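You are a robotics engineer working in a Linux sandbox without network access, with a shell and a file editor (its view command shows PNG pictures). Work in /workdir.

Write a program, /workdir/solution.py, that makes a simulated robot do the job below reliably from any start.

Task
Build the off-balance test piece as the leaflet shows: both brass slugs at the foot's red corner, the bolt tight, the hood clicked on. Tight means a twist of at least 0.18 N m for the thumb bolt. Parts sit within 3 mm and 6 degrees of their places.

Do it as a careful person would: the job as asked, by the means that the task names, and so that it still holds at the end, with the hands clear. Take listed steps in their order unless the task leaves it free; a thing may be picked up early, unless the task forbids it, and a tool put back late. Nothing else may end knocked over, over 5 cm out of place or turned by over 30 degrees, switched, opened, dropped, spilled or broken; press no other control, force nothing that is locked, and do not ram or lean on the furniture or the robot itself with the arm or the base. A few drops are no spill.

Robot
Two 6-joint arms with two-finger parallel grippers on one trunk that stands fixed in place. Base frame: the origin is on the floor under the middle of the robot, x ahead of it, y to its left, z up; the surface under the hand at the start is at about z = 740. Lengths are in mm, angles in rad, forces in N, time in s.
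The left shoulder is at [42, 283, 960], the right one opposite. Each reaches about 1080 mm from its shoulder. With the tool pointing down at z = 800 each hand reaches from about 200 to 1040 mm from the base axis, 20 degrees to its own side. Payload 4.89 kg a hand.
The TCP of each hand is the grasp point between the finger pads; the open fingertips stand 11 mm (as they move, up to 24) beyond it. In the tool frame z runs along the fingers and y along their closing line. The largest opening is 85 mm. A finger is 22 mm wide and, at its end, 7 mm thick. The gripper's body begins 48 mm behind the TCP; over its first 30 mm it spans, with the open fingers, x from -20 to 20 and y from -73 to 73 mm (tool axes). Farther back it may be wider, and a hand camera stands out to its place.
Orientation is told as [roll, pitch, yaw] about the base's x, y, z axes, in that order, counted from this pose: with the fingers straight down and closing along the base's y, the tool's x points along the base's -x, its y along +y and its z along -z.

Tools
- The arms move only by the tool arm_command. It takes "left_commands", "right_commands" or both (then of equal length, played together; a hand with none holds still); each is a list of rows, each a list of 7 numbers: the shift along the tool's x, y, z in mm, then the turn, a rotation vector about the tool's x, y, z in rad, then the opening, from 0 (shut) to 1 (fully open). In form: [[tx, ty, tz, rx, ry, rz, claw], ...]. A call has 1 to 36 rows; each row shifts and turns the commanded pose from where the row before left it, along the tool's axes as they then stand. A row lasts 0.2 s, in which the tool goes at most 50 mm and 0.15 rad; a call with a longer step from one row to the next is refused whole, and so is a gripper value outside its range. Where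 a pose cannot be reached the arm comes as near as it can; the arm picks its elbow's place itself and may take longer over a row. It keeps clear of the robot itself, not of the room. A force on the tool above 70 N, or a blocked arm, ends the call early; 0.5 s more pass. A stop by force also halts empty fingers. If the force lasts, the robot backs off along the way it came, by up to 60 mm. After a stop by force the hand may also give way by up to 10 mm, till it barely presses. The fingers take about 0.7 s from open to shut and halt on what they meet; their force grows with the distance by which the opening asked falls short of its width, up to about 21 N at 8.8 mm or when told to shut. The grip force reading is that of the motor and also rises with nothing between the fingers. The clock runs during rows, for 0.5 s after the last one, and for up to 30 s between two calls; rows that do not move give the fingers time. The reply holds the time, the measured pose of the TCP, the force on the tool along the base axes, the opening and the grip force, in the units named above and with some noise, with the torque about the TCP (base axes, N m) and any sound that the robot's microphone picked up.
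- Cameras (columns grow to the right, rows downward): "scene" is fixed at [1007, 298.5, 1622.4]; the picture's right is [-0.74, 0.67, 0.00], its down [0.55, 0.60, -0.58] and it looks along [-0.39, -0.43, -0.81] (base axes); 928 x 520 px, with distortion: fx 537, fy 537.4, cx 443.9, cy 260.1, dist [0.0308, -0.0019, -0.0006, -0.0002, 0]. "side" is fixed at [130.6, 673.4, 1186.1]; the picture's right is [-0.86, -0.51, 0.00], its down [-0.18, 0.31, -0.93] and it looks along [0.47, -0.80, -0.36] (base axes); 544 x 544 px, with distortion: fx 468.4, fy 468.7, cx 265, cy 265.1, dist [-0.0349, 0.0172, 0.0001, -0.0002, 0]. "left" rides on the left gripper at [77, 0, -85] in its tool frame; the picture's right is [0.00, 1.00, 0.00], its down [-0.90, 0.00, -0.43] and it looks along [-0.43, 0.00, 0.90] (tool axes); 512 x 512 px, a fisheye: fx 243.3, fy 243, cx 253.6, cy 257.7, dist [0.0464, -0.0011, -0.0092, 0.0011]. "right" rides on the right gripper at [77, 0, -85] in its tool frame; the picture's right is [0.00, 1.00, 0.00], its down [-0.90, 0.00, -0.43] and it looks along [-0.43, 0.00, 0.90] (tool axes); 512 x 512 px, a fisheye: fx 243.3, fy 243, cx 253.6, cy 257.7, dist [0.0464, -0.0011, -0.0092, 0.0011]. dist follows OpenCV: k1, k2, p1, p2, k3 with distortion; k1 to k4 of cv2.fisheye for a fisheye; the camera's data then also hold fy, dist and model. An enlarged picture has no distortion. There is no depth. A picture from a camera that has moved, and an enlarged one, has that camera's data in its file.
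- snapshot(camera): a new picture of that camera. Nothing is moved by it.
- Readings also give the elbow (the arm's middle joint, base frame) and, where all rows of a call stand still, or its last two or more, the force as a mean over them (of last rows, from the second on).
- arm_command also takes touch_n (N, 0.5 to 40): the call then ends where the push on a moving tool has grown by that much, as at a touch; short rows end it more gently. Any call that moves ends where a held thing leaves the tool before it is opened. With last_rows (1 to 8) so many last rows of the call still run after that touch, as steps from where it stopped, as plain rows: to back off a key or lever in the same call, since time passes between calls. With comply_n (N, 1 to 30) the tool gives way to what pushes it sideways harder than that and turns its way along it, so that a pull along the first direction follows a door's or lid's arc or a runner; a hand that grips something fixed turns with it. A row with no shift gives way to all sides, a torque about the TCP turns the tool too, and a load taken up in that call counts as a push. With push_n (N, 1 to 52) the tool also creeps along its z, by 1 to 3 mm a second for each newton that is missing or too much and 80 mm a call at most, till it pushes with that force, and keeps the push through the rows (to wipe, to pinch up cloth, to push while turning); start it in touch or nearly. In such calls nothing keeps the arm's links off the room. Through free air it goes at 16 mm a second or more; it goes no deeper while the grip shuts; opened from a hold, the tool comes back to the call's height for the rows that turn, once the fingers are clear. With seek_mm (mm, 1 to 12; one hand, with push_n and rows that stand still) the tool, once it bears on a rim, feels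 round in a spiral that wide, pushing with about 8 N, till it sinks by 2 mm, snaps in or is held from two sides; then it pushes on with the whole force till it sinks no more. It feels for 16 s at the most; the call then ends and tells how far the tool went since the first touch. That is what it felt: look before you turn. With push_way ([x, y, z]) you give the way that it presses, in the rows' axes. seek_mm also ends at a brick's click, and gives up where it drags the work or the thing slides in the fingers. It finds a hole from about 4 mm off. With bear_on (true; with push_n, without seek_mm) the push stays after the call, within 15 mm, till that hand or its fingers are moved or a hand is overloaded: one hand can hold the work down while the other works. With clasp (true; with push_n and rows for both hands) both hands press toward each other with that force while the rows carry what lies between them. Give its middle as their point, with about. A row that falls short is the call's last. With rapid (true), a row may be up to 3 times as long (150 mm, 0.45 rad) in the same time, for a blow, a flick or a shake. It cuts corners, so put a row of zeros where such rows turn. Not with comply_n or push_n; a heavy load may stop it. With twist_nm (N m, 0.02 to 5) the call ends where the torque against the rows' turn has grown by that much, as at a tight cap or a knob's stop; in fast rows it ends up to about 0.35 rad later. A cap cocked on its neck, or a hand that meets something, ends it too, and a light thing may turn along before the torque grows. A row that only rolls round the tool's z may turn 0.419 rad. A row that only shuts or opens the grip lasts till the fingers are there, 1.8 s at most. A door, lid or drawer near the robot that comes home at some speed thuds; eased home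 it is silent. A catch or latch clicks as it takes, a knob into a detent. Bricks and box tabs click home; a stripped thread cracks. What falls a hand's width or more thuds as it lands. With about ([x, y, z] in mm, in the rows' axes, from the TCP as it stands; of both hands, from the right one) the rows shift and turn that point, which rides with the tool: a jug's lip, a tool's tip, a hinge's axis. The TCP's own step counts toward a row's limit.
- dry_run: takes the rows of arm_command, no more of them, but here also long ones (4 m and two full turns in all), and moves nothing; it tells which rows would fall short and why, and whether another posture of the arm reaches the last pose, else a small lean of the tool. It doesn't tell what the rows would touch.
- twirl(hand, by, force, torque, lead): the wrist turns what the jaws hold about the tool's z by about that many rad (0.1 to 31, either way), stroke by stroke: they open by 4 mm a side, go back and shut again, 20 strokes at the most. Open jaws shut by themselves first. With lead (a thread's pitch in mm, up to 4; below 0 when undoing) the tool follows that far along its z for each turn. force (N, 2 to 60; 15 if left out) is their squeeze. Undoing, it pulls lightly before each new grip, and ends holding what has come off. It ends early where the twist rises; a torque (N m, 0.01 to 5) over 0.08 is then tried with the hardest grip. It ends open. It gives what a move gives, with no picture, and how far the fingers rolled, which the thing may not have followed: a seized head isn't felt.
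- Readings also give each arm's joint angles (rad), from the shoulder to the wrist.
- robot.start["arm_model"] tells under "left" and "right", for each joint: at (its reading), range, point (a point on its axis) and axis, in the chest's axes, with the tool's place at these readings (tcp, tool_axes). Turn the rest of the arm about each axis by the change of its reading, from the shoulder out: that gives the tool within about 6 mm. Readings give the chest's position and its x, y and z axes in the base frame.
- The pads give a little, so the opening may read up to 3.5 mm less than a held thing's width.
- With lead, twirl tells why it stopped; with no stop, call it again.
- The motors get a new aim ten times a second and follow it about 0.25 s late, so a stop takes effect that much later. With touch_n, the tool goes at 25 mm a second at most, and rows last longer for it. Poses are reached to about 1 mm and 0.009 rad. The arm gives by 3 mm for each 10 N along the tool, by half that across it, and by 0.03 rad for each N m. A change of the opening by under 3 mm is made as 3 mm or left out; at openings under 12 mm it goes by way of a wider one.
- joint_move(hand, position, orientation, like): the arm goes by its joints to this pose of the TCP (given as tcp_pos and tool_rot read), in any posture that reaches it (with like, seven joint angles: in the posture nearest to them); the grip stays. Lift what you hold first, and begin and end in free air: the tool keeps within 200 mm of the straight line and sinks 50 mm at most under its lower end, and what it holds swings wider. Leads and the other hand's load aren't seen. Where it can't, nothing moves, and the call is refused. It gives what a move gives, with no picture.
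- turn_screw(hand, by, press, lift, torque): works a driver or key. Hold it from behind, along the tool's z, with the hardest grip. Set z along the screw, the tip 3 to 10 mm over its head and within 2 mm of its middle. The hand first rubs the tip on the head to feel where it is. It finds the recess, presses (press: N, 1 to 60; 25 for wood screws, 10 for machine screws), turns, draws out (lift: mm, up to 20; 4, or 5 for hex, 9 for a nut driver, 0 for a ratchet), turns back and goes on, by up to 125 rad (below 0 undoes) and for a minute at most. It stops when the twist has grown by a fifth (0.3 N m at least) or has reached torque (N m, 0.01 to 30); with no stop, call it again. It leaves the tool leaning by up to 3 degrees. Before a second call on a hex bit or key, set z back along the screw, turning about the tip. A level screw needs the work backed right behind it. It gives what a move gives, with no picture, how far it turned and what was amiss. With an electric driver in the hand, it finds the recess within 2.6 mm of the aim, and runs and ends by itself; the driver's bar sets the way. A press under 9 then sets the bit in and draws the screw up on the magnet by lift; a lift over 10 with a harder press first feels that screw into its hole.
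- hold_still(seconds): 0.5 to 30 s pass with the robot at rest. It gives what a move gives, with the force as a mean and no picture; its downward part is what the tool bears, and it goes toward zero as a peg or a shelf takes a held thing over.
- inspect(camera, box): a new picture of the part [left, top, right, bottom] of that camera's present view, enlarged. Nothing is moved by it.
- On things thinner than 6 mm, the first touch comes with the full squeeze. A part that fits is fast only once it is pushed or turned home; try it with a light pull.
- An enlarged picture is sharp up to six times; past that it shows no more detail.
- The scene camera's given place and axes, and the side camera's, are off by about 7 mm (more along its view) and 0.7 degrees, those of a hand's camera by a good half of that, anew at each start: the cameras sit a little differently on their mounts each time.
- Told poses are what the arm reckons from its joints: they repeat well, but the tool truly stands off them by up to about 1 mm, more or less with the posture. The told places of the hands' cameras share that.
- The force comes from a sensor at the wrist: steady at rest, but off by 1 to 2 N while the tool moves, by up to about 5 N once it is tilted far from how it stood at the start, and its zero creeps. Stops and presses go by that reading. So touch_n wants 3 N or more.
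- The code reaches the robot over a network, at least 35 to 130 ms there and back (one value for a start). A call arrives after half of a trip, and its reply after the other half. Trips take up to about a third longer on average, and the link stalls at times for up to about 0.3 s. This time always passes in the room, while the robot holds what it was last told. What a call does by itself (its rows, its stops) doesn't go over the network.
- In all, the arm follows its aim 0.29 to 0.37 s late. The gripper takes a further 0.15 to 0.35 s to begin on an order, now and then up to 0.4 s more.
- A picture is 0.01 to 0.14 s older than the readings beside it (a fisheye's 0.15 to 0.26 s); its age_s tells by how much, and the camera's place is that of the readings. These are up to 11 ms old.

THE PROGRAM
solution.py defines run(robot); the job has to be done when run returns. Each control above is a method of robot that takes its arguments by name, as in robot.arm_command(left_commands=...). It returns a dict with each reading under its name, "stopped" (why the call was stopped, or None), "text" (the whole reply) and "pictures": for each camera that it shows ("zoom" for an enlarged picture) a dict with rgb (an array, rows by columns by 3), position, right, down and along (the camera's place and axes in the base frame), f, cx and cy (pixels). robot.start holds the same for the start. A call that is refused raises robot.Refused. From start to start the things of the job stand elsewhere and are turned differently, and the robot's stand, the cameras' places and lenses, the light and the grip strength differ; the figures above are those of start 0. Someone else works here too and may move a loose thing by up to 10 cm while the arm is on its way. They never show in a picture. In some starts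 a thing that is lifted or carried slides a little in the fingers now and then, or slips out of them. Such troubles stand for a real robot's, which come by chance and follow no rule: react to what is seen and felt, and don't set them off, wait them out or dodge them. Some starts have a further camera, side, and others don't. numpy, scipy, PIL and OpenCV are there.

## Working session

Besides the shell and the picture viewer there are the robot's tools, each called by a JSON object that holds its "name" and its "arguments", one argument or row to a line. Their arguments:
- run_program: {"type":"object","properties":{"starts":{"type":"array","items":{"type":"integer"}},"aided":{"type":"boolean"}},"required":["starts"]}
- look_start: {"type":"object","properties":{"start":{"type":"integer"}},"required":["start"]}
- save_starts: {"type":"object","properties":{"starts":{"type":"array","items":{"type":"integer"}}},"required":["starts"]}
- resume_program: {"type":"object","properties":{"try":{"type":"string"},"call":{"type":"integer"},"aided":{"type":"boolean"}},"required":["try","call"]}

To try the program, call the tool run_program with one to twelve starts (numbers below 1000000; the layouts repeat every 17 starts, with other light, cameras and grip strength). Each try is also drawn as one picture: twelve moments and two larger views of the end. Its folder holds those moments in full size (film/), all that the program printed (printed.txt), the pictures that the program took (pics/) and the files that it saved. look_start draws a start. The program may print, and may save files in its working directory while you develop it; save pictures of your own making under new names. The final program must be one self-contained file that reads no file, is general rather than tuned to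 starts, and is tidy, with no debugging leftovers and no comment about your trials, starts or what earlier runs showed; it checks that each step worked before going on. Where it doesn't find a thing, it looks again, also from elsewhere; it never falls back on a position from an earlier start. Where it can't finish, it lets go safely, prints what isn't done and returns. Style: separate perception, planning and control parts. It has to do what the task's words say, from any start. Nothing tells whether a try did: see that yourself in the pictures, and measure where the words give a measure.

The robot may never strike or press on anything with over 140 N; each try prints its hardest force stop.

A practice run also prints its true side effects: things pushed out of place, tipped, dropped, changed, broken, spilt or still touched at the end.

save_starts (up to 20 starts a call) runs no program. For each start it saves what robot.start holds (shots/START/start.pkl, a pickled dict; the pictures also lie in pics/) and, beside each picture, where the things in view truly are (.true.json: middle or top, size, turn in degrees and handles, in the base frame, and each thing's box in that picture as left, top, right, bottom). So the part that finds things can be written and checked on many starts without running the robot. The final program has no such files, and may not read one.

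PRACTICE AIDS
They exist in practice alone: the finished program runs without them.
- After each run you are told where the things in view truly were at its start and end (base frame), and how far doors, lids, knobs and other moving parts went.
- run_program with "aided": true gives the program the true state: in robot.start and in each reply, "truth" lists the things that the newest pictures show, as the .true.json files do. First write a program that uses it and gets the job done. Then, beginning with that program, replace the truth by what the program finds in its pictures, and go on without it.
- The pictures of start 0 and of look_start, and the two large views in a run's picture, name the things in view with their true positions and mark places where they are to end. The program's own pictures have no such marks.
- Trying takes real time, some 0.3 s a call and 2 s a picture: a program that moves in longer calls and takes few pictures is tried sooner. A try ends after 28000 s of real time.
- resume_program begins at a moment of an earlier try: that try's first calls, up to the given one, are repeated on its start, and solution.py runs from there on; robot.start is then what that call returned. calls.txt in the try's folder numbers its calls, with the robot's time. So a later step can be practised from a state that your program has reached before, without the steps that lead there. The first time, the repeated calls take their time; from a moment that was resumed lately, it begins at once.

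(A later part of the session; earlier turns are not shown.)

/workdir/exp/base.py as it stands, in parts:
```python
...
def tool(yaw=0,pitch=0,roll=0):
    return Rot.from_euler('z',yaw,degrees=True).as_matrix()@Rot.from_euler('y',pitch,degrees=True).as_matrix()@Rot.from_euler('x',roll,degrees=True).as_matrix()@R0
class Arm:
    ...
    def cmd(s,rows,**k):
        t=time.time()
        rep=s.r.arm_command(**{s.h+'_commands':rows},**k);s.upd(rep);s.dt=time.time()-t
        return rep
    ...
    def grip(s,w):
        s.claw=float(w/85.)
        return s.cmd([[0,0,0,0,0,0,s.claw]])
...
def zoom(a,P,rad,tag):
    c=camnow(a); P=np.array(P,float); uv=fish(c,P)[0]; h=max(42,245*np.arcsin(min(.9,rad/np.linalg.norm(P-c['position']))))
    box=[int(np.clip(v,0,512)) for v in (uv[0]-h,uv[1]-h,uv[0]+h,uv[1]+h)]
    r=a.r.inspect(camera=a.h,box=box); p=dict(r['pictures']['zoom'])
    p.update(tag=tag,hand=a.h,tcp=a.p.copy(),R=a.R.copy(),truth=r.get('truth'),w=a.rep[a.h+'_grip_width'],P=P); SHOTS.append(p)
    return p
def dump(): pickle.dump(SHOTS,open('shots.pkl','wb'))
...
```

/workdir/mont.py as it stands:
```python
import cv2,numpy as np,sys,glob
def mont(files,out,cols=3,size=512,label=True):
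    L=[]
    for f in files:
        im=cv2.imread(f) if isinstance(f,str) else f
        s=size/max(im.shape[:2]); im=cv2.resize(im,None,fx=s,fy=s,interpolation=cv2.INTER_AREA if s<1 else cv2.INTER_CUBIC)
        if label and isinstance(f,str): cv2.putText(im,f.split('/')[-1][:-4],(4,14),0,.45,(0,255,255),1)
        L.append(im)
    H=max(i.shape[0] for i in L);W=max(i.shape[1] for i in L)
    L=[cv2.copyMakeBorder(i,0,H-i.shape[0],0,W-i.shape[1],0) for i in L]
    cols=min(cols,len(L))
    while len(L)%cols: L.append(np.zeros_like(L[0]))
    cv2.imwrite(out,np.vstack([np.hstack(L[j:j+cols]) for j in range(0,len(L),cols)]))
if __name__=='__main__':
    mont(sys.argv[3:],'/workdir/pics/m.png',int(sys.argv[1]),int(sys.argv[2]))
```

View /workdir/pics/m.png

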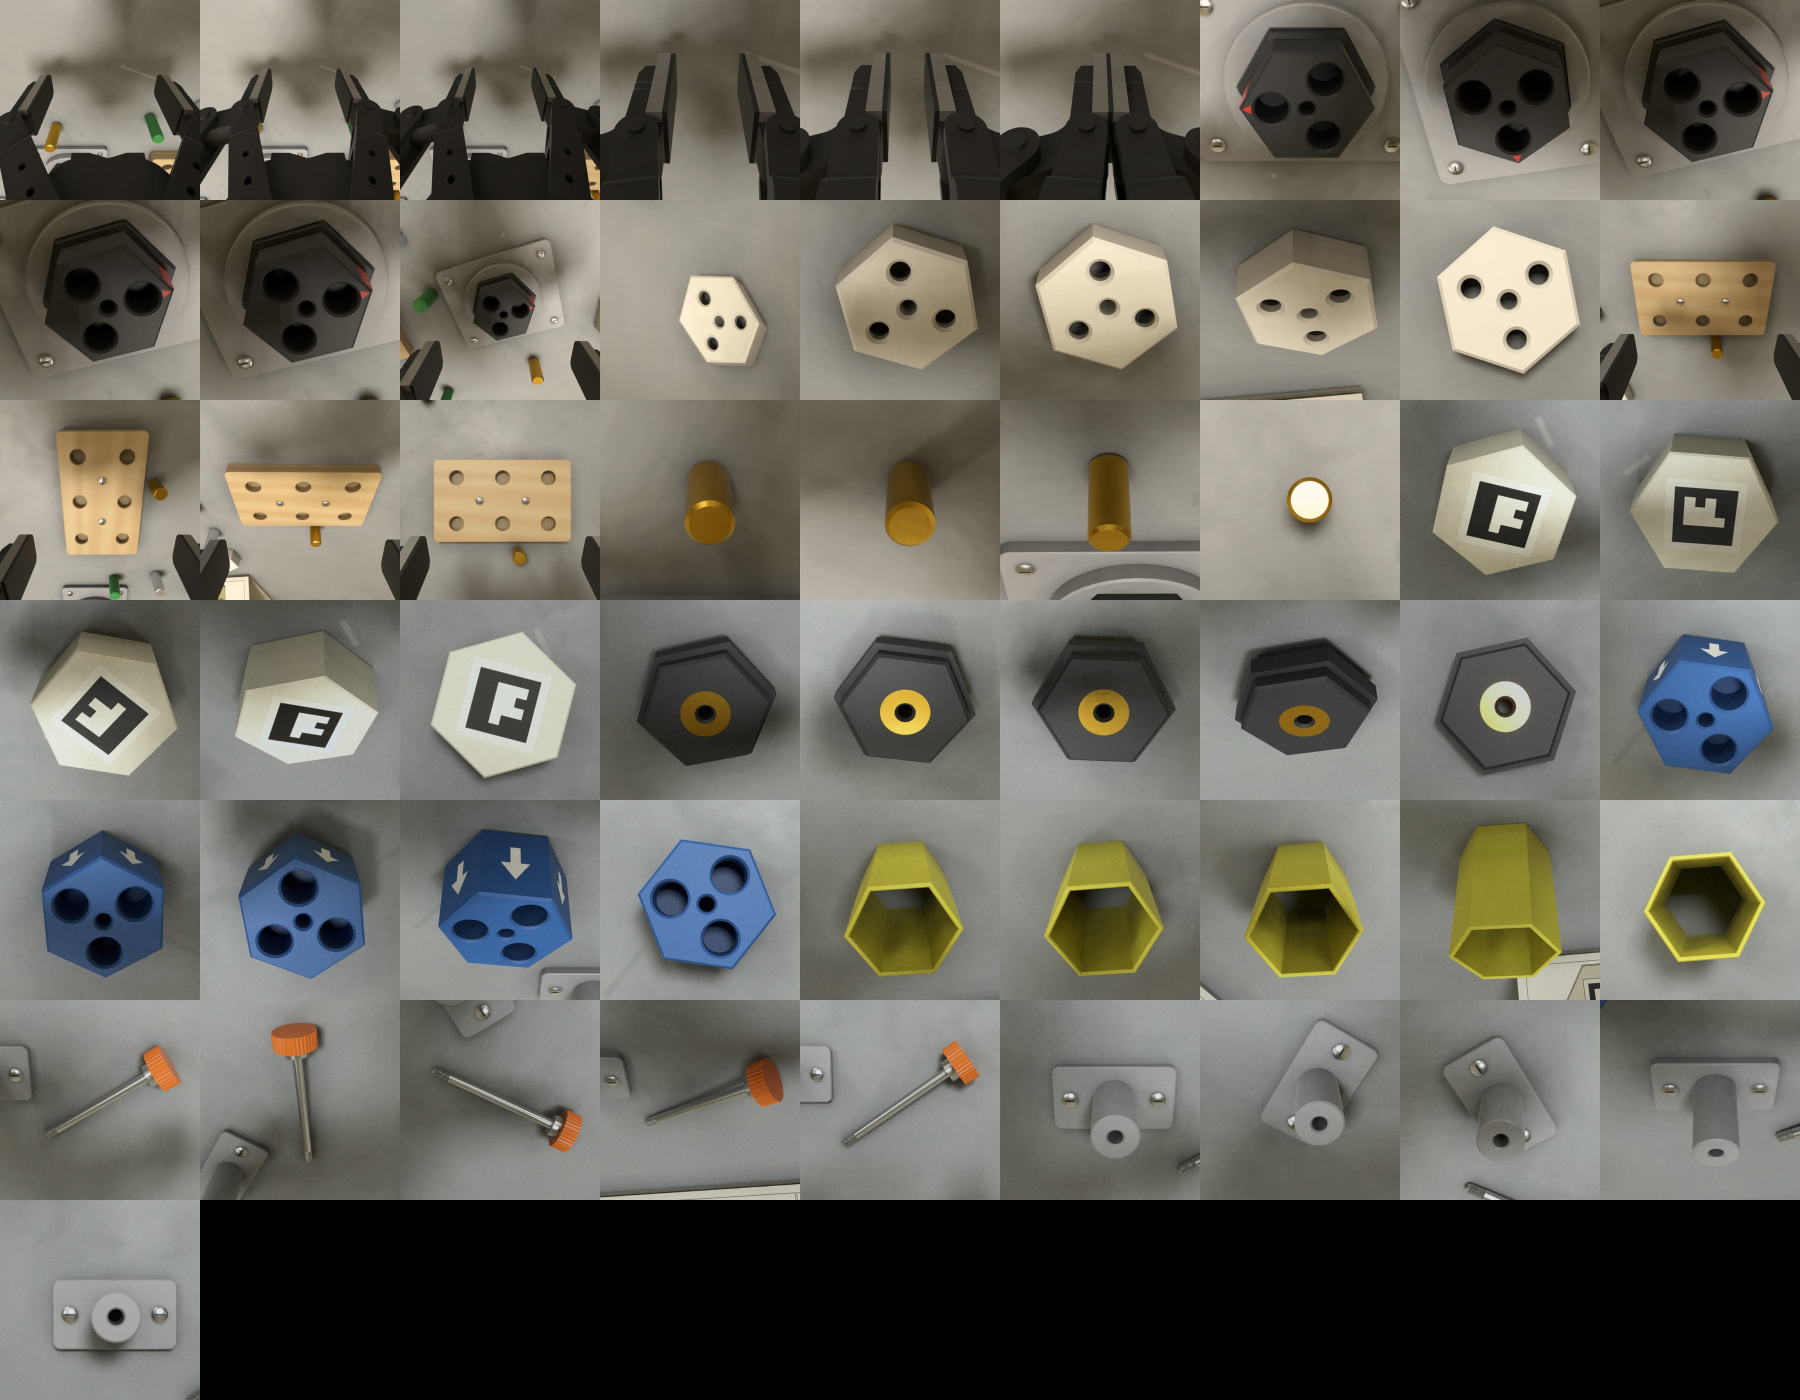

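```bash
cd /workdir
mkdir -p src; cat > exp/geo.py <<'E'
import numpy as np, cv2, pickle, sys
from scipy.spatial.transform import Rotation as Rot
from scipy.optimize import least_squares
C30=np.cos(np.pi/6)
def lathe(profile,n,at=(0,0),step=1.5):
    """profile: (r,z) walked with the material on the left (bottom->outside->top)"""
    pr=np.array(profile,float); out=[]
    a=np.arange(n)*2*np.pi/n; k=1/np.cos(np.pi/n) if n==6 else 1
    d=np.diff(pr,axis=0); nn=np.c_[d[:,1],-d[:,0]]; nn/=np.linalg.norm(nn,axis=1)[:,None]
    N=lambda j,an:np.array([nn[j,0]*np.cos(an),nn[j,0]*np.sin(an),nn[j,1]])
    V=lambda i,an:np.array([at[0]+k*pr[i,0]*np.cos(an),at[1]+k*pr[i,0]*np.sin(an),pr[i,1]])
    def seg(p,q,n1,n2,sil,m):
        for t in (np.arange(m)+.5)/m: out.append(np.r_[p+(q-p)*t,(q-p)/np.linalg.norm(q-p),n1,n2,sil])
    for an in a:
        h=np.pi/n
        for i in range(1,len(pr)-1):
            seg(V(i,an),V(i,an+2*h),N(i-1,an+h),N(i,an+h),0,14 if n==6 else 1)
        for j in range(1,len(pr)-2):
            if abs(d[j,1])>2.5: seg(V(j,an),V(j+1,an),N(j,an-h),N(j,an+h),n!=6,8)
    return np.array(out)
def hole(x,y,z,r,c): return lathe([(r+c+1,z),(r+c,z),(r,z-c),(r,z-c-1)],48,(x,y))
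def hexp(af,z0,z1,cb,ct):
    r=af/2; p=[(0,z0)]+([(r-cb,z0),(r,z0+cb)] if cb else [(r,z0)])+([(r,z1-ct),(r-ct,z1)] if ct else [(r,z1)])+[(0,z1)]
    return p
def three(f,R): return [f(R*np.cos(a),R*np.sin(a)) for a in (0,2*np.pi/3,4*np.pi/3)]
def poly(pts,z):
    out=[];pts=np.array(pts,float)
    for p,q in zip(pts,np.roll(pts,-1,0)):
        for t in (np.arange(10)+.5)/10: out.append(np.r_[p+(q-p)*t,z,(q-p)/np.linalg.norm(q-p),0,0,0,1,0,0,1,0])
    return np.array(out)
def cam(s,cal):
    M=np.array([s['right'],s['down'],s['along']]); M=Rot.from_matrix(M).as_matrix()
    return Rot.from_rotvec(cal[3:]/100).as_matrix()@M, s['position']+M.T@cal[:3]
def proj(s,cal,P):
    M,c=cam(s,cal);X=(P-c)@M.T; return X[:,:2]/X[:,2:]*s['f']+[s['cx'],s['cy']]
def place(E,pose):
    R=Rot.from_euler('z',pose[3],degrees=True).as_matrix()
    if len(pose)>4: R=R@Rot.from_euler('y',pose[4],degrees=True).as_matrix()
    return E[:,:3]@R.T+pose[:3],E[:,3:6]@R.T,E[:,6:9]@R.T,E[:,9:12]@R.T
def match(s,cal,E,pose,win):
    P,T,N1,N2=place(E,pose); v=cam(s,cal)[1]-P; v/=np.linalg.norm(v,axis=1)[:,None]
    a,b=(N1*v).sum(1),(N2*v).sum(1)
    vis=np.where(E[:,12]>0,a*b<0,np.maximum(a,b)>.02); idx=np.flatnonzero(vis)
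    u=proj(s,cal,P[idx]); t=proj(s,cal,P[idx]+.1*T[idx])-u; t/=np.linalg.norm(t,axis=1)[:,None]; n=np.c_[-t[:,1],t[:,0]]
    if 'im' not in s: s['im']=cv2.GaussianBlur(s['rgb'].astype(np.float32),(0,0),.9)
    o=np.arange(-2*win-1,2*win+1.01,.5); g=0
    for k in (-2,0,2):
        Q=(u+k*t)[:,None]+o[None,:,None]*n[:,None]
        g=g+cv2.remap(s['im'],Q[...,0].astype('f'),Q[...,1].astype('f'),cv2.INTER_LINEAR)/3
    G=np.linalg.norm(g[:,2:]-g[:,:-2],axis=2); o=o[1:-1]
    pk=(G[:,1:-1]>G[:,2:])&(G[:,1:-1]>=G[:,:-2])&(G[:,1:-1]>2)
    sc=np.where(pk,np.sqrt(G[:,1:-1])*np.exp(-.5*(o[1:-1]/win)**2),0); j=sc.argmax(1)+1; r=np.arange(len(j))
    l,m,h=G[r,j-1],G[r,j],G[r,j+1]; off=o[j]+.25*(l-h)/np.minimum(l-2*m+h,-1e-6)
    ok=(sc.max(1)>0)&(u>3).all(1)&(u<508).all(1)
    return idx[ok],n[ok],(u+off[:,None]*n)[ok],u
def bundle(items,cal,freecal=True,wins=(24,12,6,4,3,2,2),freeshape_from=2):
    # items: dict(model=fn(**p),p=dict,free=[..],pose=array,fp=[idx],shots=[...])
    for it,win in enumerate(wins):
        for o in items:
            E=o['model'](**o['p']); o['E']=E; o['m']=[match(s,cal,E,o['pose'],win) for s in o['shots']]
            o['fr']=o['free'] if it>=freeshape_from else []
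            o['dE']=[(o['model'](**{**o['p'],k:o['p'][k]+.01})-E)/.01 for k in o['fr']]
        def unpack(x):
            c=cal+x[:6]*freecal;k=6;out=[]
            for o in items:
                ps=o['pose'].copy();ps[o['fp']]+=x[k:k+len(o['fp'])];k+=len(o['fp']); out.append((ps,x[k:k+len(o['fr'])]));k+=len(o['fr'])
            return c,out
        def res(x):
            c,out=unpack(x);r=[x*.01]
            for o,(ps,dp) in zip(items,out):
                E=o['E']+sum(a*b for a,b in zip(dp,o['dE']));P=place(E,ps)[0]
                for s,(idx,n,q,_) in zip(o['shots'],o['m']): r.append(((proj(s,c,P[idx])-q)*n).sum(1))
            return np.concatenate(r)
        sol=least_squares(res,np.zeros(6+sum(len(o['fp'])+len(o['fr']) for o in items)),loss='cauchy',f_scale=win/2.5,max_nfev=15)
        cal,out=unpack(sol.x)
        for o,(ps,dp) in zip(items,out):
            o['pose']=ps
            for k,v in zip(o['fr'],dp): o['p'][k]+=v
    print('cal',cal.round(2),'med res',np.median(abs(sol.fun)).round(2))
    for o in items: print(o['shots'][0]['tag'],o['pose'].round(2),{k:round(float(v),2) for k,v in o['p'].items()})
    return cal
def draw(s,cal,o,k=2):
    im=cv2.resize(s['rgb'][...,::-1],None,fx=k,fy=k,interpolation=cv2.INTER_CUBIC)
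    for u in match(s,cal,o['model'](**o['p']),o['pose'],2)[3]: cv2.circle(im,tuple(int(round(v)) for v in (u+.5)*k-.5),1,(0,0,255),-1)
    return im
E
cat > exp/geo1.py <<'E'
import sys; sys.path[:0]=['/workdir','/workdir/exp']
from geo import *; from mont import mont
S=pickle.load(open('runs/004_start0/shots.pkl','rb'))
def sh(t): return [s for s in S if s['tag']==t]
def carrier(af,h,R,r,c,r0,c0,ct): return np.vstack([lathe(hexp(af,0,h,0,ct),6),hole(0,0,h,r0,c0)]+three(lambda x,y:hole(x,y,h,r,c),R))
def hood(af,h,ct,m): return np.vstack([lathe(hexp(af,0,h,0,ct),6),poly([(m,m),(-m,m),(-m,-m),(m,-m)],h)])
def end(af,af2,z0,z1,h,ct,r0,c0,rr): return np.vstack([lathe([(0,z0),(af/2,z0),(af/2,z1),(0,z1)],6),lathe(hexp(af2,z1,h,0,ct),6),hole(0,0,h,r0,c0),lathe([(rr+1,h),(rr,h),(rr-1,h)],48)])
def sleeve(af,ai,h,c): return lathe([(0,0),(af/2,0),(af/2,h-c),(af/2-c,h),(ai/2,h),(ai/2,h-1)],6)
def stand(r,h,c,r0,c0): return np.vstack([lathe(hexp(2*r,5,h,0,c),48),hole(0,0,h,r0,c0)])
def bolt(rs,rc,rh,z0,z1,z2): return np.vstack([lathe([(0,0),(rs-1,0),(rs,1),(rs,z0),(0,z0)],48),lathe(hexp(2*rc,z0,z1,0,0),48),lathe(hexp(2*rh,z1,z2,0,0),48)])
def slug(r,h,c): return lathe(hexp(2*r,0,h,1,c),48)
def I(model,p,pose,shots,fp=(0,1,3),free=None): return dict(model=model,p=p,free=list(p) if free is None else free,pose=np.array(pose,float),fp=list(fp),shots=shots)
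items=[I(carrier,dict(af=50,h=37,R=15.5,r=7.4,c=1,r0=3.4,c0=1,ct=.6),[674,-174,740,22],sh('carrier')),
I(hood,dict(af=56,h=27,ct=.8,m=14),[592,-71,740,166],sh('hood')),
I(end,dict(af=56,af2=50,z0=6,z1=14,h=21,ct=.6,r0=3.4,c0=1,rr=11),[478,-205,740,163],sh('end')),
I(sleeve,dict(af=56,ai=51,h=83,c=.5),[824,-278,740,35],sh('sleeve'))]
cal=bundle(items,np.zeros(6),wins=(30,24,16,12,8,6,4,3,2,2),freeshape_from=5)
it2=[I(keeper:=carrier,dict(af=50,h=19,R=15.5,r=4,c=1,r0=3.4,c0=1,ct=.6),[807,119,740,-108],sh('keeper')),
I(carrier,dict(af=50,h=32,R=15.5,r=7.4,c=1,r0=3.4,c0=1,ct=.6),[645,50,746,-90],sh('foot')),
I(slug,dict(r=7,h=32,c=1),[552,38,740,0],sh('slug'),(0,1))]
cal2=bundle(it2,np.zeros(6),wins=(30,24,16,12,8,6,4,3,2,2),freeshape_from=5)
pickle.dump((cal,cal2),open('exp/cal0.pkl','wb'))
mont([draw(o['shots'][k],c,o) for c,its in((cal,items),(cal2,it2)) for o in its for k in (1,3)][:-2],'pics/m.png',4,450)
E
time python3 exp/geo1.py
```

```text
cal [ 0.05  1.75 -6.04 -1.41  0.7   0.59] med res 0.41
carrier [ 674.39 -173.2   740.     21.88] {'af': 50.14, 'h': 36.58, 'R': 15.25, 'r': 7.3, 'c': 1.03, 'r0': 3.34, 'c0': 1.03, 'ct': 1.0}
hood [592.53 -70.94 740.   165.78] {'af': 55.93, 'h': 25.99, 'ct': 0.04, 'm': 13.37}
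end [ 479.03 -204.37  740.    162.82] {'af': 55.94, 'af2': 50.14, 'z0': 6.15, 'z1': 14.25, 'h': 20.8, 'ct': 1.22, 'r0': 3.34, 'c0': 1.27, 'rr': 11.01}
sleeve [ 824.83 -277.14  740.     34.77] {'af': 55.9, 'ai': 50.77, 'h': 81.97, 'c': 0.02}
cal [-3.35  1.45 -0.04 -0.59 -0.55  0.37] med res 0.34
keeper [ 807.27  119.21  740.   -108.17] {'af': 50.18, 'h': 17.75, 'R': 15.28, 'r': 3.93, 'c': -0.0, 'r0': 3.33, 'c0': 0.0, 'ct': -0.01}
foot [645.14  49.94 746.   -89.99] {'af': 50.17, 'h': 31.92, 'R': 15.29, 'r': 7.3, 'c': 1.03, 'r0': 3.33, 'c0': 1.03, 'ct': 0.97}
slug [552.05  37.7  740.     0.  ] {'r': 6.99, 'h': 32.26, 'c': 1.2}
real	0m15.269s
user	0m23.839s
sys	0m0.451s
```

View /workdir/pics/m.png

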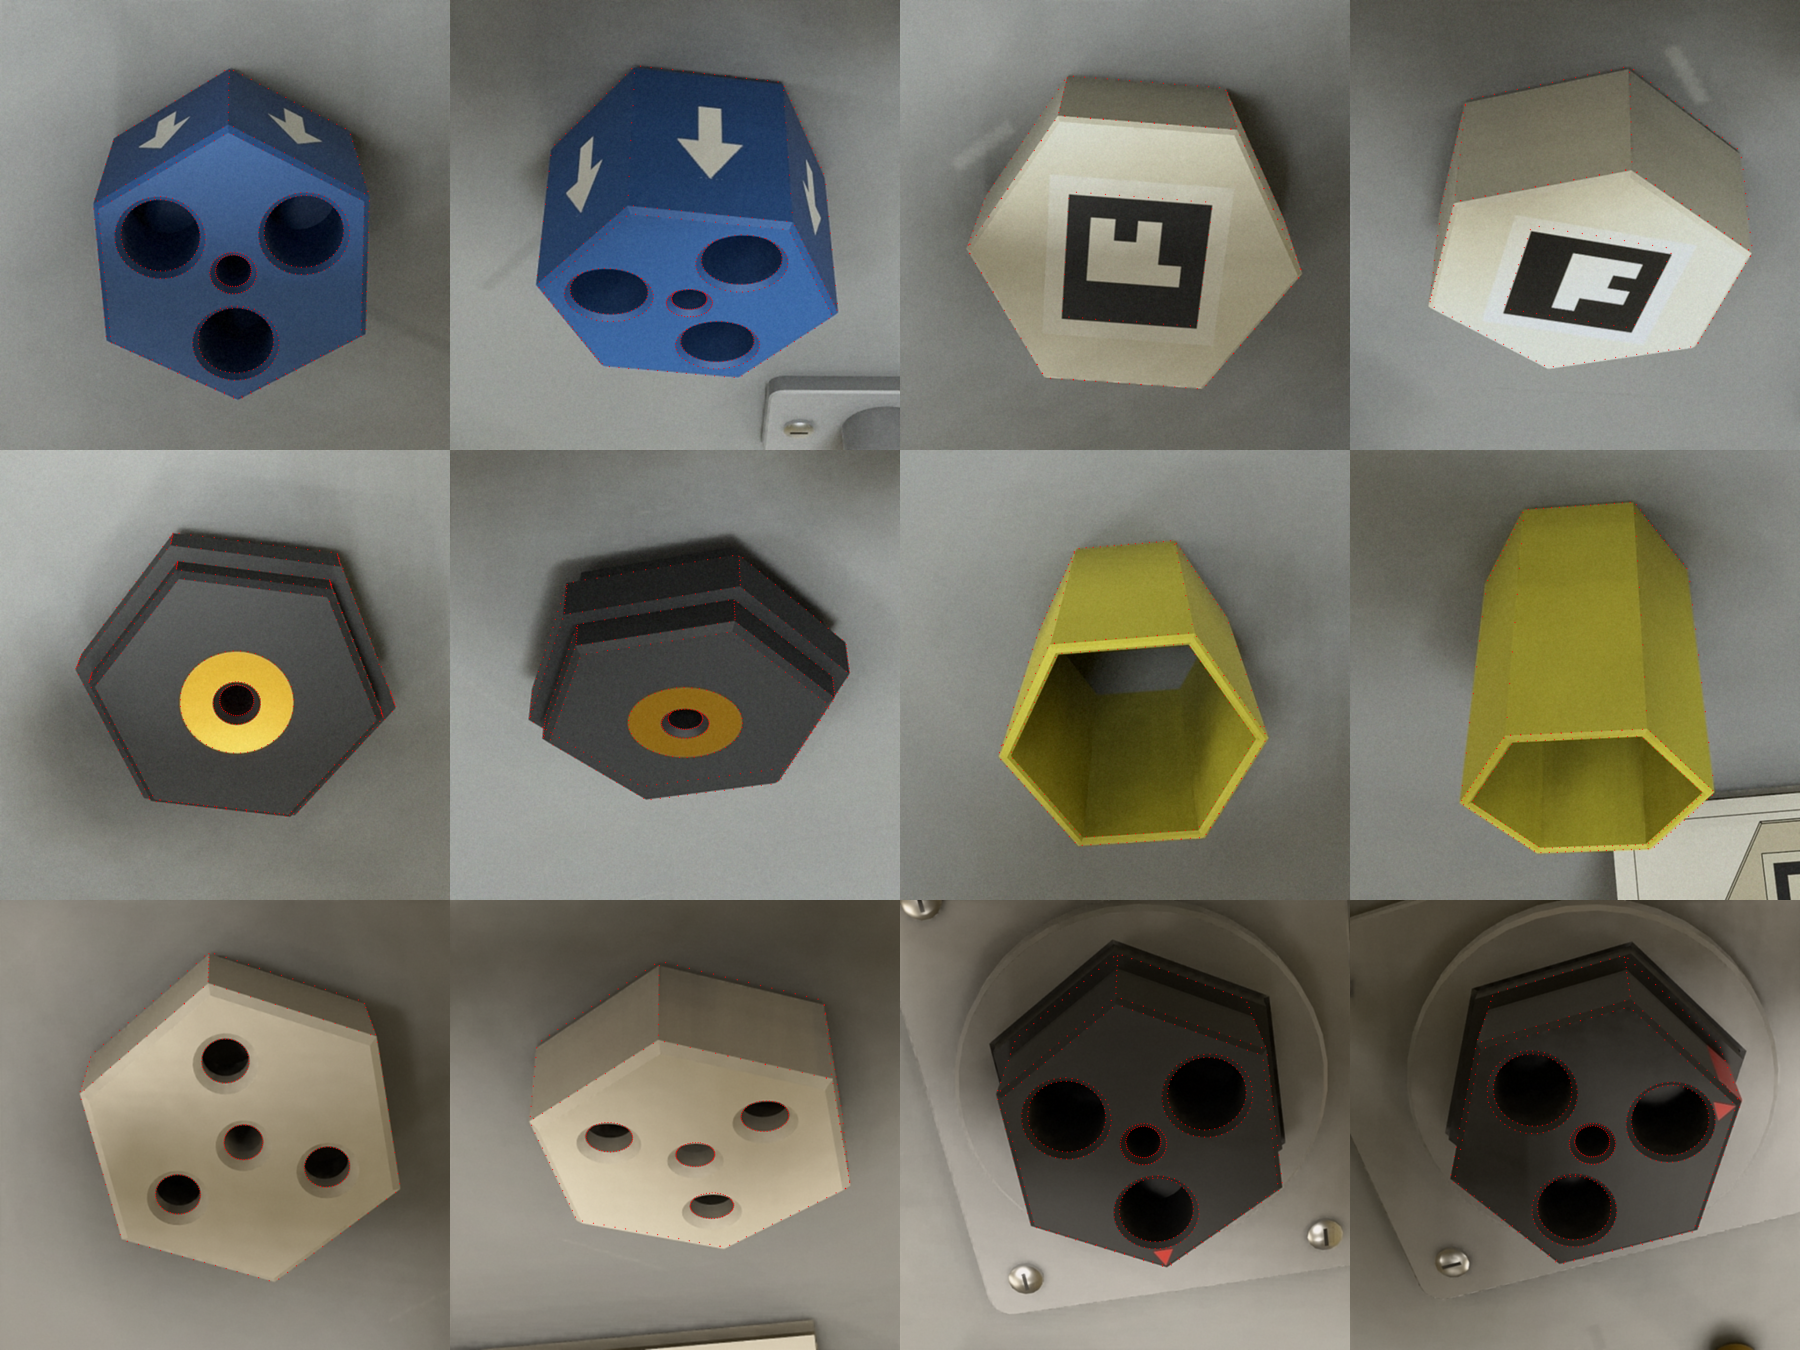

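```bash
cd /workdir; cat > exp/geo2.py <<'E'
src=open('/workdir/exp/geo1.py').read().split('items=')[0]; exec(src)
cal,cal2=pickle.load(open('exp/cal0.pkl','rb'))
def rect(a,b,h): return poly([(a,b),(-a,b),(-a,-b),(a,-b)],h)
def plate(a,b,h,r,h2,z1): return np.vstack([rect(a,b,h),lathe([(0,h),(r,h),(r,h2),(0,h2)],48),lathe([(0,5),(28,h2),(28,z1),(0,z1)],6)])
def rack(a,b,h,r): return np.vstack([rect(a,b,h)]+[lathe([(r+1,h),(r,h),(r-1,h)],48,(x,y)) for x in (-25,25) for y in (-50,0,50)])
def stand2(r,h,c,r0,c0,a,b,hp): return np.vstack([stand(r,h,c,r0,c0),rect(a,b,hp)])
it=[I(hood,dict(af=56,h=27,ct=1,m=13.4),[592.5,-70.9,740,165.8],sh('hood'),free=['af','h','m']),
I(sleeve,dict(af=56,ai=50.8,h=82.6,c=.6),[824.8,-277.1,740,34.8],sh('sleeve'),free=['af','ai','h']),
I(bolt,dict(rs=3,rc=7,rh=13,z0=82,z1=86,z2=98),[793-49*.588,-42+49*.81,743,-54,83],sh('bolt'),(0,1,2,3,4)),
I(stand2,dict(r=13,h=45,c=1,r0=3.4,c0=1,a=18,b=32,hp=4),[770,-125,740,0],sh('stand'))]
for o in it[2:]:
    for s in o['shots']: pass
bundle(it[:2],cal,False,(4,3,2,2),0)
bundle(it[2:],cal,False,(40,30,24,16,12,8,6,4,3,2,2),4)
it2=[I(carrier,dict(af=50.2,h=18.8,R=15.3,r=4,c=1,r0=3.35,c0=1,ct=1),[807.3,119.2,740,-108.2],sh('keeper'),free=['h','r']),
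I(plate,dict(a=55,b=42,h=6,r=42,h2=12,z1=14),[645,50,740,-90],sh('plate')+sh('foot')[:3],fp=()),
I(rack,dict(a=42,b=72,h=12,r=8),[655,250,740,0],sh('rack'))]
bundle(it2[:1],cal2,False,(4,3,2,2),0)
bundle(it2[1:],cal2,False,(16,12,8,6,4,3,2,2),0)
# marker in the hood's frame
s=sh('hood')[4]; g=np.linspace(-34,34,512); X,Y=np.meshgrid(g,-g); P=np.c_[X.ravel(),Y.ravel(),0*X.ravel()+27]@Rot.from_euler('z',165.8,degrees=True).as_matrix().T+[592.5,-70.9,740]
u=proj(s,cal,P).reshape(512,512,2).astype('f'); mk=cv2.remap(s['rgb'][...,::-1],u[...,0],u[...,1],1)
mont([draw(it[2]['shots'][1],cal,it[2]),draw(it[3]['shots'][3],cal,it[3]),draw(it2[1]['shots'][0],cal2,it2[1]),draw(it2[1]['shots'][1],cal2,it2[1]),draw(it2[2]['shots'][2],cal2,it2[2]),mk],'pics/m.png',3,512)
E
time python3 exp/geo2.py
```

```text
cal [ 0.05  1.75 -6.04 -1.41  0.7   0.59] med res 0.74
hood [592.56 -70.96 740.   165.8 ] {'af': 56.05, 'h': 26.96, 'ct': 1.0, 'm': 13.28}
sleeve [ 824.88 -277.18  740.     34.76] {'af': 56.02, 'ai': 50.73, 'h': 82.3, 'c': 0.6}
cal [ 0.05  1.75 -6.04 -1.41  0.7   0.59] med res 1.23
bolt [766.95  -1.05 733.75 -56.39  77.41] {'rs': 2.32, 'rc': 3.87, 'rh': 10.46, 'z0': 83.69, 'z1': 87.14, 'z2': 98.51}
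stand [ 769.76 -124.05  740.    -14.31] {'r': 12.86, 'h': 43.89, 'c': 2.09, 'r0': 4.11, 'c0': -0.06, 'a': 17.44, 'b': 31.54, 'hp': 3.35}
cal [-3.35  1.45 -0.04 -0.59 -0.55  0.37] med res 0.74
keeper [ 807.26  119.2   740.   -108.18] {'af': 50.2, 'h': 18.73, 'R': 15.3, 'r': 3.96, 'c': 1.0, 'r0': 3.35, 'c0': 1.0, 'ct': 1.0}
cal [-3.35  1.45 -0.04 -0.59 -0.55  0.37] med res 0.41
plate [645.  50. 740. -90.] {'a': 57.23, 'b': 47.58, 'h': 6.11, 'r': 40.27, 'h2': 8.18, 'z1': 18.0}
rack [6.5526e+02 2.4988e+02 7.4000e+02 2.0000e-02] {'a': 44.8, 'b': 74.79, 'h': 12.05, 'r': 7.78}
real	0m10.150s
user	0m16.506s
sys	0m0.252s
```

View /workdir/pics/m.png

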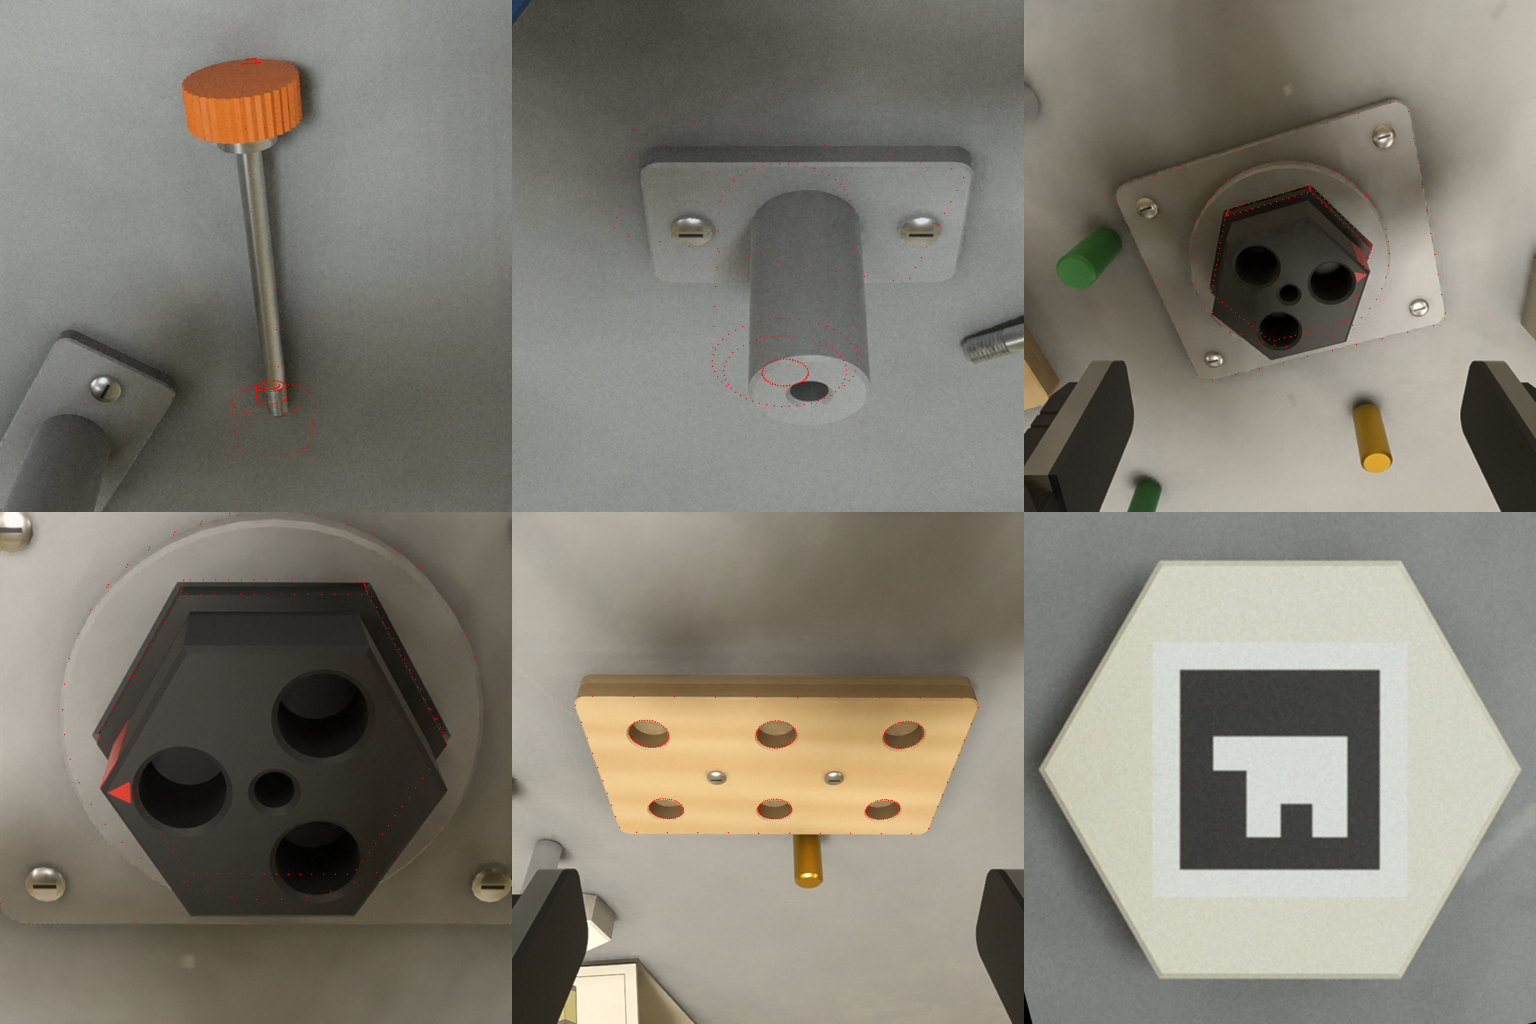

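```bash
cd /workdir; cat > exp/geo3.py <<'E'
exec(open('/workdir/exp/geo2.py').read().split('it=[I(')[0])
it=[I(bolt,dict(rs=3,rc=7,rh=13,z0=82,z1=86,z2=98),[793+49*.588,-42-49*.81,743,126,83],sh('bolt'),(0,1,2,3,4)),
I(stand2,dict(r=13,h=45,c=1,r0=3.4,c0=1,a=18,b=32,hp=4),[775,-120,740,0],sh('stand'),(0,1))]
bundle(it,cal,False,(16,12,8,6,4,3,3,2,2),3)
it2=[I(plate,dict(a=57.3,b=47.5,h=6,r=40,h2=13,z1=16),[645,50,740,-90],sh('plate')+sh('foot')[:3],fp=())]
bundle(it2,cal2,False,(8,6,4,3,2,2),0)
mont([draw(it[0]['shots'][1],cal,it[0]),draw(it[1]['shots'][3],cal,it[1]),draw(it2[0]['shots'][1],cal2,it2[0])],'pics/m.png',3,600)
E
time python3 exp/geo3.py
```

```text
cal [ 0.05  1.75 -6.04 -1.41  0.7   0.59] med res 0.63
bolt [821.72 -81.59 741.99 125.56  83.48] {'rs': 2.8, 'rc': 7.09, 'rh': 12.9, 'z0': 82.97, 'z1': 87.93, 'z2': 97.97}
stand [ 775.54 -119.58  740.      0.  ] {'r': 11.66, 'h': 43.85, 'c': 0.72, 'r0': 3.44, 'c0': -0.02, 'a': 17.84, 'b': 31.7, 'hp': 3.83}
cal [-3.35  1.45 -0.04 -0.59 -0.55  0.37] med res 0.94
plate [645.  50. 740. -90.] {'a': 57.21, 'b': 47.57, 'h': 6.15, 'r': 40.23, 'h2': 8.17, 'z1': 17.98}
real	0m5.700s
user	0m8.056s
sys	0m0.142s
```

View /workdir/pics/m.png

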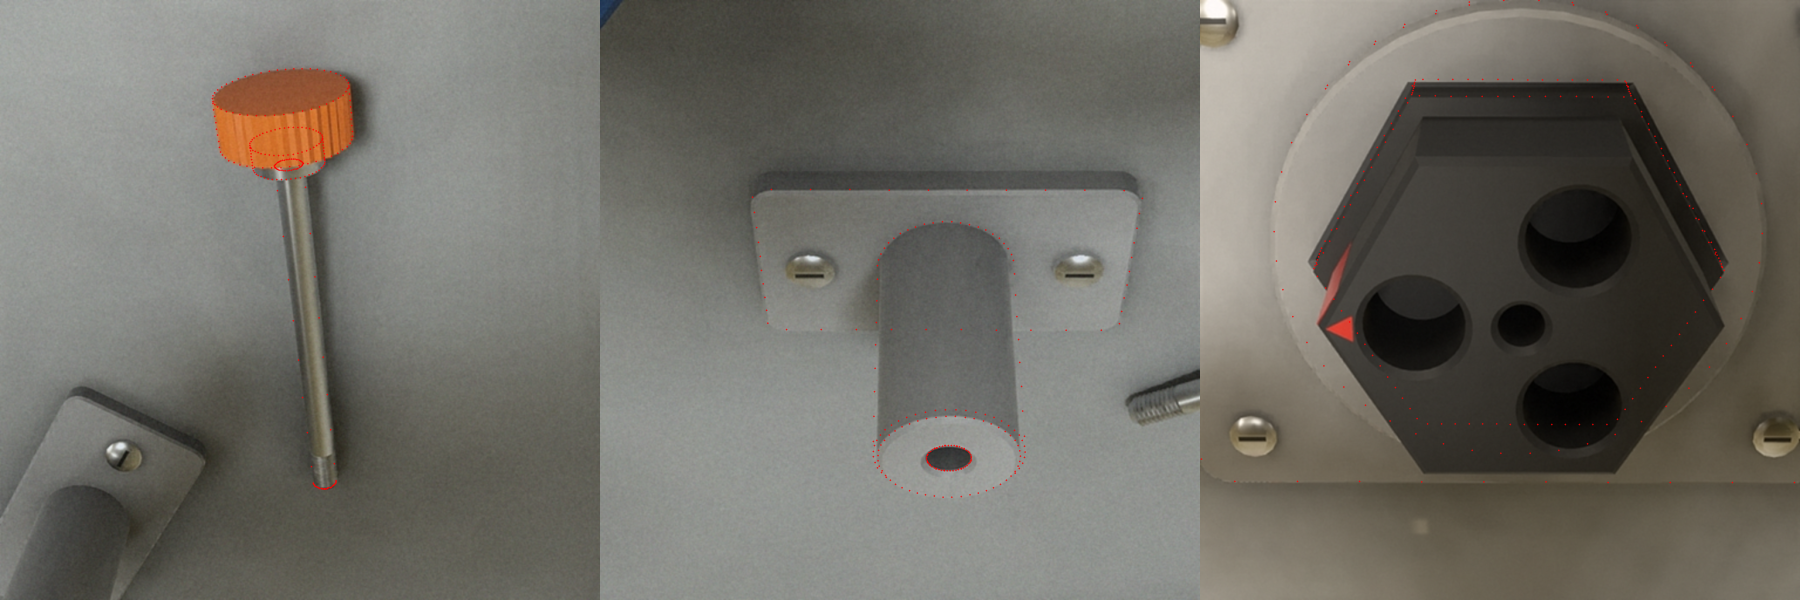

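```bash
cd /workdir
cat >> exp/base.py <<'E'
def fly(a,p,yaw,pitch=0,claw=None,still=2,say=False,step=45):
    y0,p0=getattr(a,'yp',(0,0)); p=np.array(p,float)
    if claw is not None: a.claw=claw/85
    n=int(np.ceil(max(1,np.linalg.norm(p-a.p)/step,np.hypot(yaw-y0,pitch-p0)/7.5)))
    rows=[];cp,cR=a.p,a.R
    for i in range(1,n+1):
        t=i/n;q=a.p+(p-a.p)*t;R=tool(y0+(yaw-y0)*t,p0+(pitch-p0)*t)
        rows.append([*map(float,cR.T@(q-cp)),*map(float,Rot.from_matrix(cR.T@R).as_rotvec()),a.claw]);cp,cR=q,R
    rows+=[[0,0,0,0,0,0,a.claw]]*still
    while rows:
        rep=a.cmd(rows[:36]);rows=rows[36:]
        if rep['stopped']: print('STOP',rep['stopped']);break
    a.yp=(yaw,pitch)
    if say or np.linalg.norm(a.p-p)>2: print(' fly',p,'err',(a.p-p).round(1))
def st(a,tag):
    r=a.rep;print(tag,a.p,'F',r[a.h+'_ft_force'],'T',r[a.h+'_ft_torque'],'w',r[a.h+'_grip_width'],r[a.h+'_gripper_force'],'t',r['t'],(r['stopped'] or '')[:70],[(k,v) for k,v in r.items() if 'sound' in k or 'hear' in k])
def down(a,d,step=2,**k):
    n=int(np.ceil(d/step)); v=a.R.T@[0,0,-d/n]
    return a.cmd([[*map(float,v),0,0,0,a.claw]]*n,**k)
def tr(a,name):
    r=a.r.snapshot(camera=a.h); print('   truth',[(t['centre'],t['yaw'],t['tilt']) for t in r['truth'] if t['name'].endswith(name)])
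E
cat > exp/e3.py <<'E'
F=np.array([645.,50.])
def pocket(deg): return F+15.3*np.array([np.cos(np.radians(deg)),np.sin(np.radians(deg))])
def pick(a,xy,yaw,ztip,w,op,tag,hz=880):
    tip={14:24.2,50:20.9,56:19.6}[w]; z=ztip+tip
    fly(a,[*a.p[:2],max(hz,a.p[2])],*getattr(a,'yp',(0,0)),still=0); fly(a,[*xy,hz],yaw,claw=op)
    fly(a,[*xy,z+45],yaw); zoom(a,[*xy,ztip],30 if w==14 else 50,tag+'_pre')
    fly(a,[*xy,z],yaw); a.grip(0); st(a,tag+' grip'); return z
def put(a,xy,yaw,z,hover,depth,w,op,tag,hz,c,rad):
    fly(a,[*a.p[:2],hz],*a.yp,still=0); fly(a,[*xy,hz],yaw)
    fly(a,[*xy,hover],yaw); fly(a,[*xy,hover],yaw); zoom(a,a.p+[0,0,-c],rad,tag+'_hand'); st(a,' hover')
    down(a,depth,3,touch_n=6); st(a,' down'); print('   rise',round(a.p[2]-z,1))
    a.grip(op); fly(a,[*xy,hz],yaw)
def look(a,z,tag,yaw=None):
    yaw=a.yp[0] if yaw is None else yaw
    R=tool(yaw); fly(a,np.r_[F,z+60]-R@[45,0,0],yaw); zoom(a,[*F,z],48,tag)
def slug(a,xy,y0,deg,y1,top,tag,off=(0,0)):
    z=pick(a,xy,y0,759,14,30,tag,hz=890); put(a,pocket(deg)+off,y1,z,z-740+top+4,26,14,24,tag,900,22,32)
def run(robot):
    L=Arm(robot,'left');Rr=Arm(robot,'right'); PL,PR=[450,550,1050],[450,-550,1050]
    try:
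        fly(Rr,PR,0)
        slug(L,(552,37.8),0,-90,-90,778,'brass')
        slug(L,(512,223),0,30,30,778,'alu',(1.2,0))
        slug(L,(731,128),0,150,-30,778,'alu',(1.0,1.5)); look(L,785,'s3'); tr(L,'slug')
        fly(L,PL,0)
        z=pick(Rr,(674.2,-173.5),22,755,50,70,'carrier',900); put(Rr,F,30,z,z+54+4,28,50,66,'carrier',920,15,50); look(Rr,810,'carrier_on'); tr(Rr,'carrier')
        fly(Rr,PR,0)
        slug(L,(713,267),90,-90,90,814.6,'brass')
        slug(L,(535,163),0,30,30,814.6,'green')
        slug(L,(672,122),-90,150,-30,814.6,'green'); look(L,820,'s6'); tr(L,'slug')
        z=pick(L,(807.2,119.2),12,744,50,70,'keeper',900); put(L,F,30,z,z+90.6+4,28,50,66,'keeper',920,15,50); look(L,825,'keeper_on'); tr(L,'keeper')
        fly(L,PL,0)
        z=pick(Rr,(824.4,-277.6),34.8,795,56,76,'sleeve',930); put(Rr,F,30,z,z+93.4+4,88,56,72,'sleeve',940,35,65); look(Rr,830,'sleeve_on'); tr(Rr,'sleeve')
        z=pick(Rr,(478.5,-204.8),-17.2,747,56,76,'end',920); put(Rr,F,-30,z,z+100.6+4,16,56,72,'end',920,10,50); look(Rr,850,'end_on'); tr(Rr,'plate')
    finally: dump()
E
cat exp/base.py exp/e3.py > solution.py
```

```text
(no output)
```

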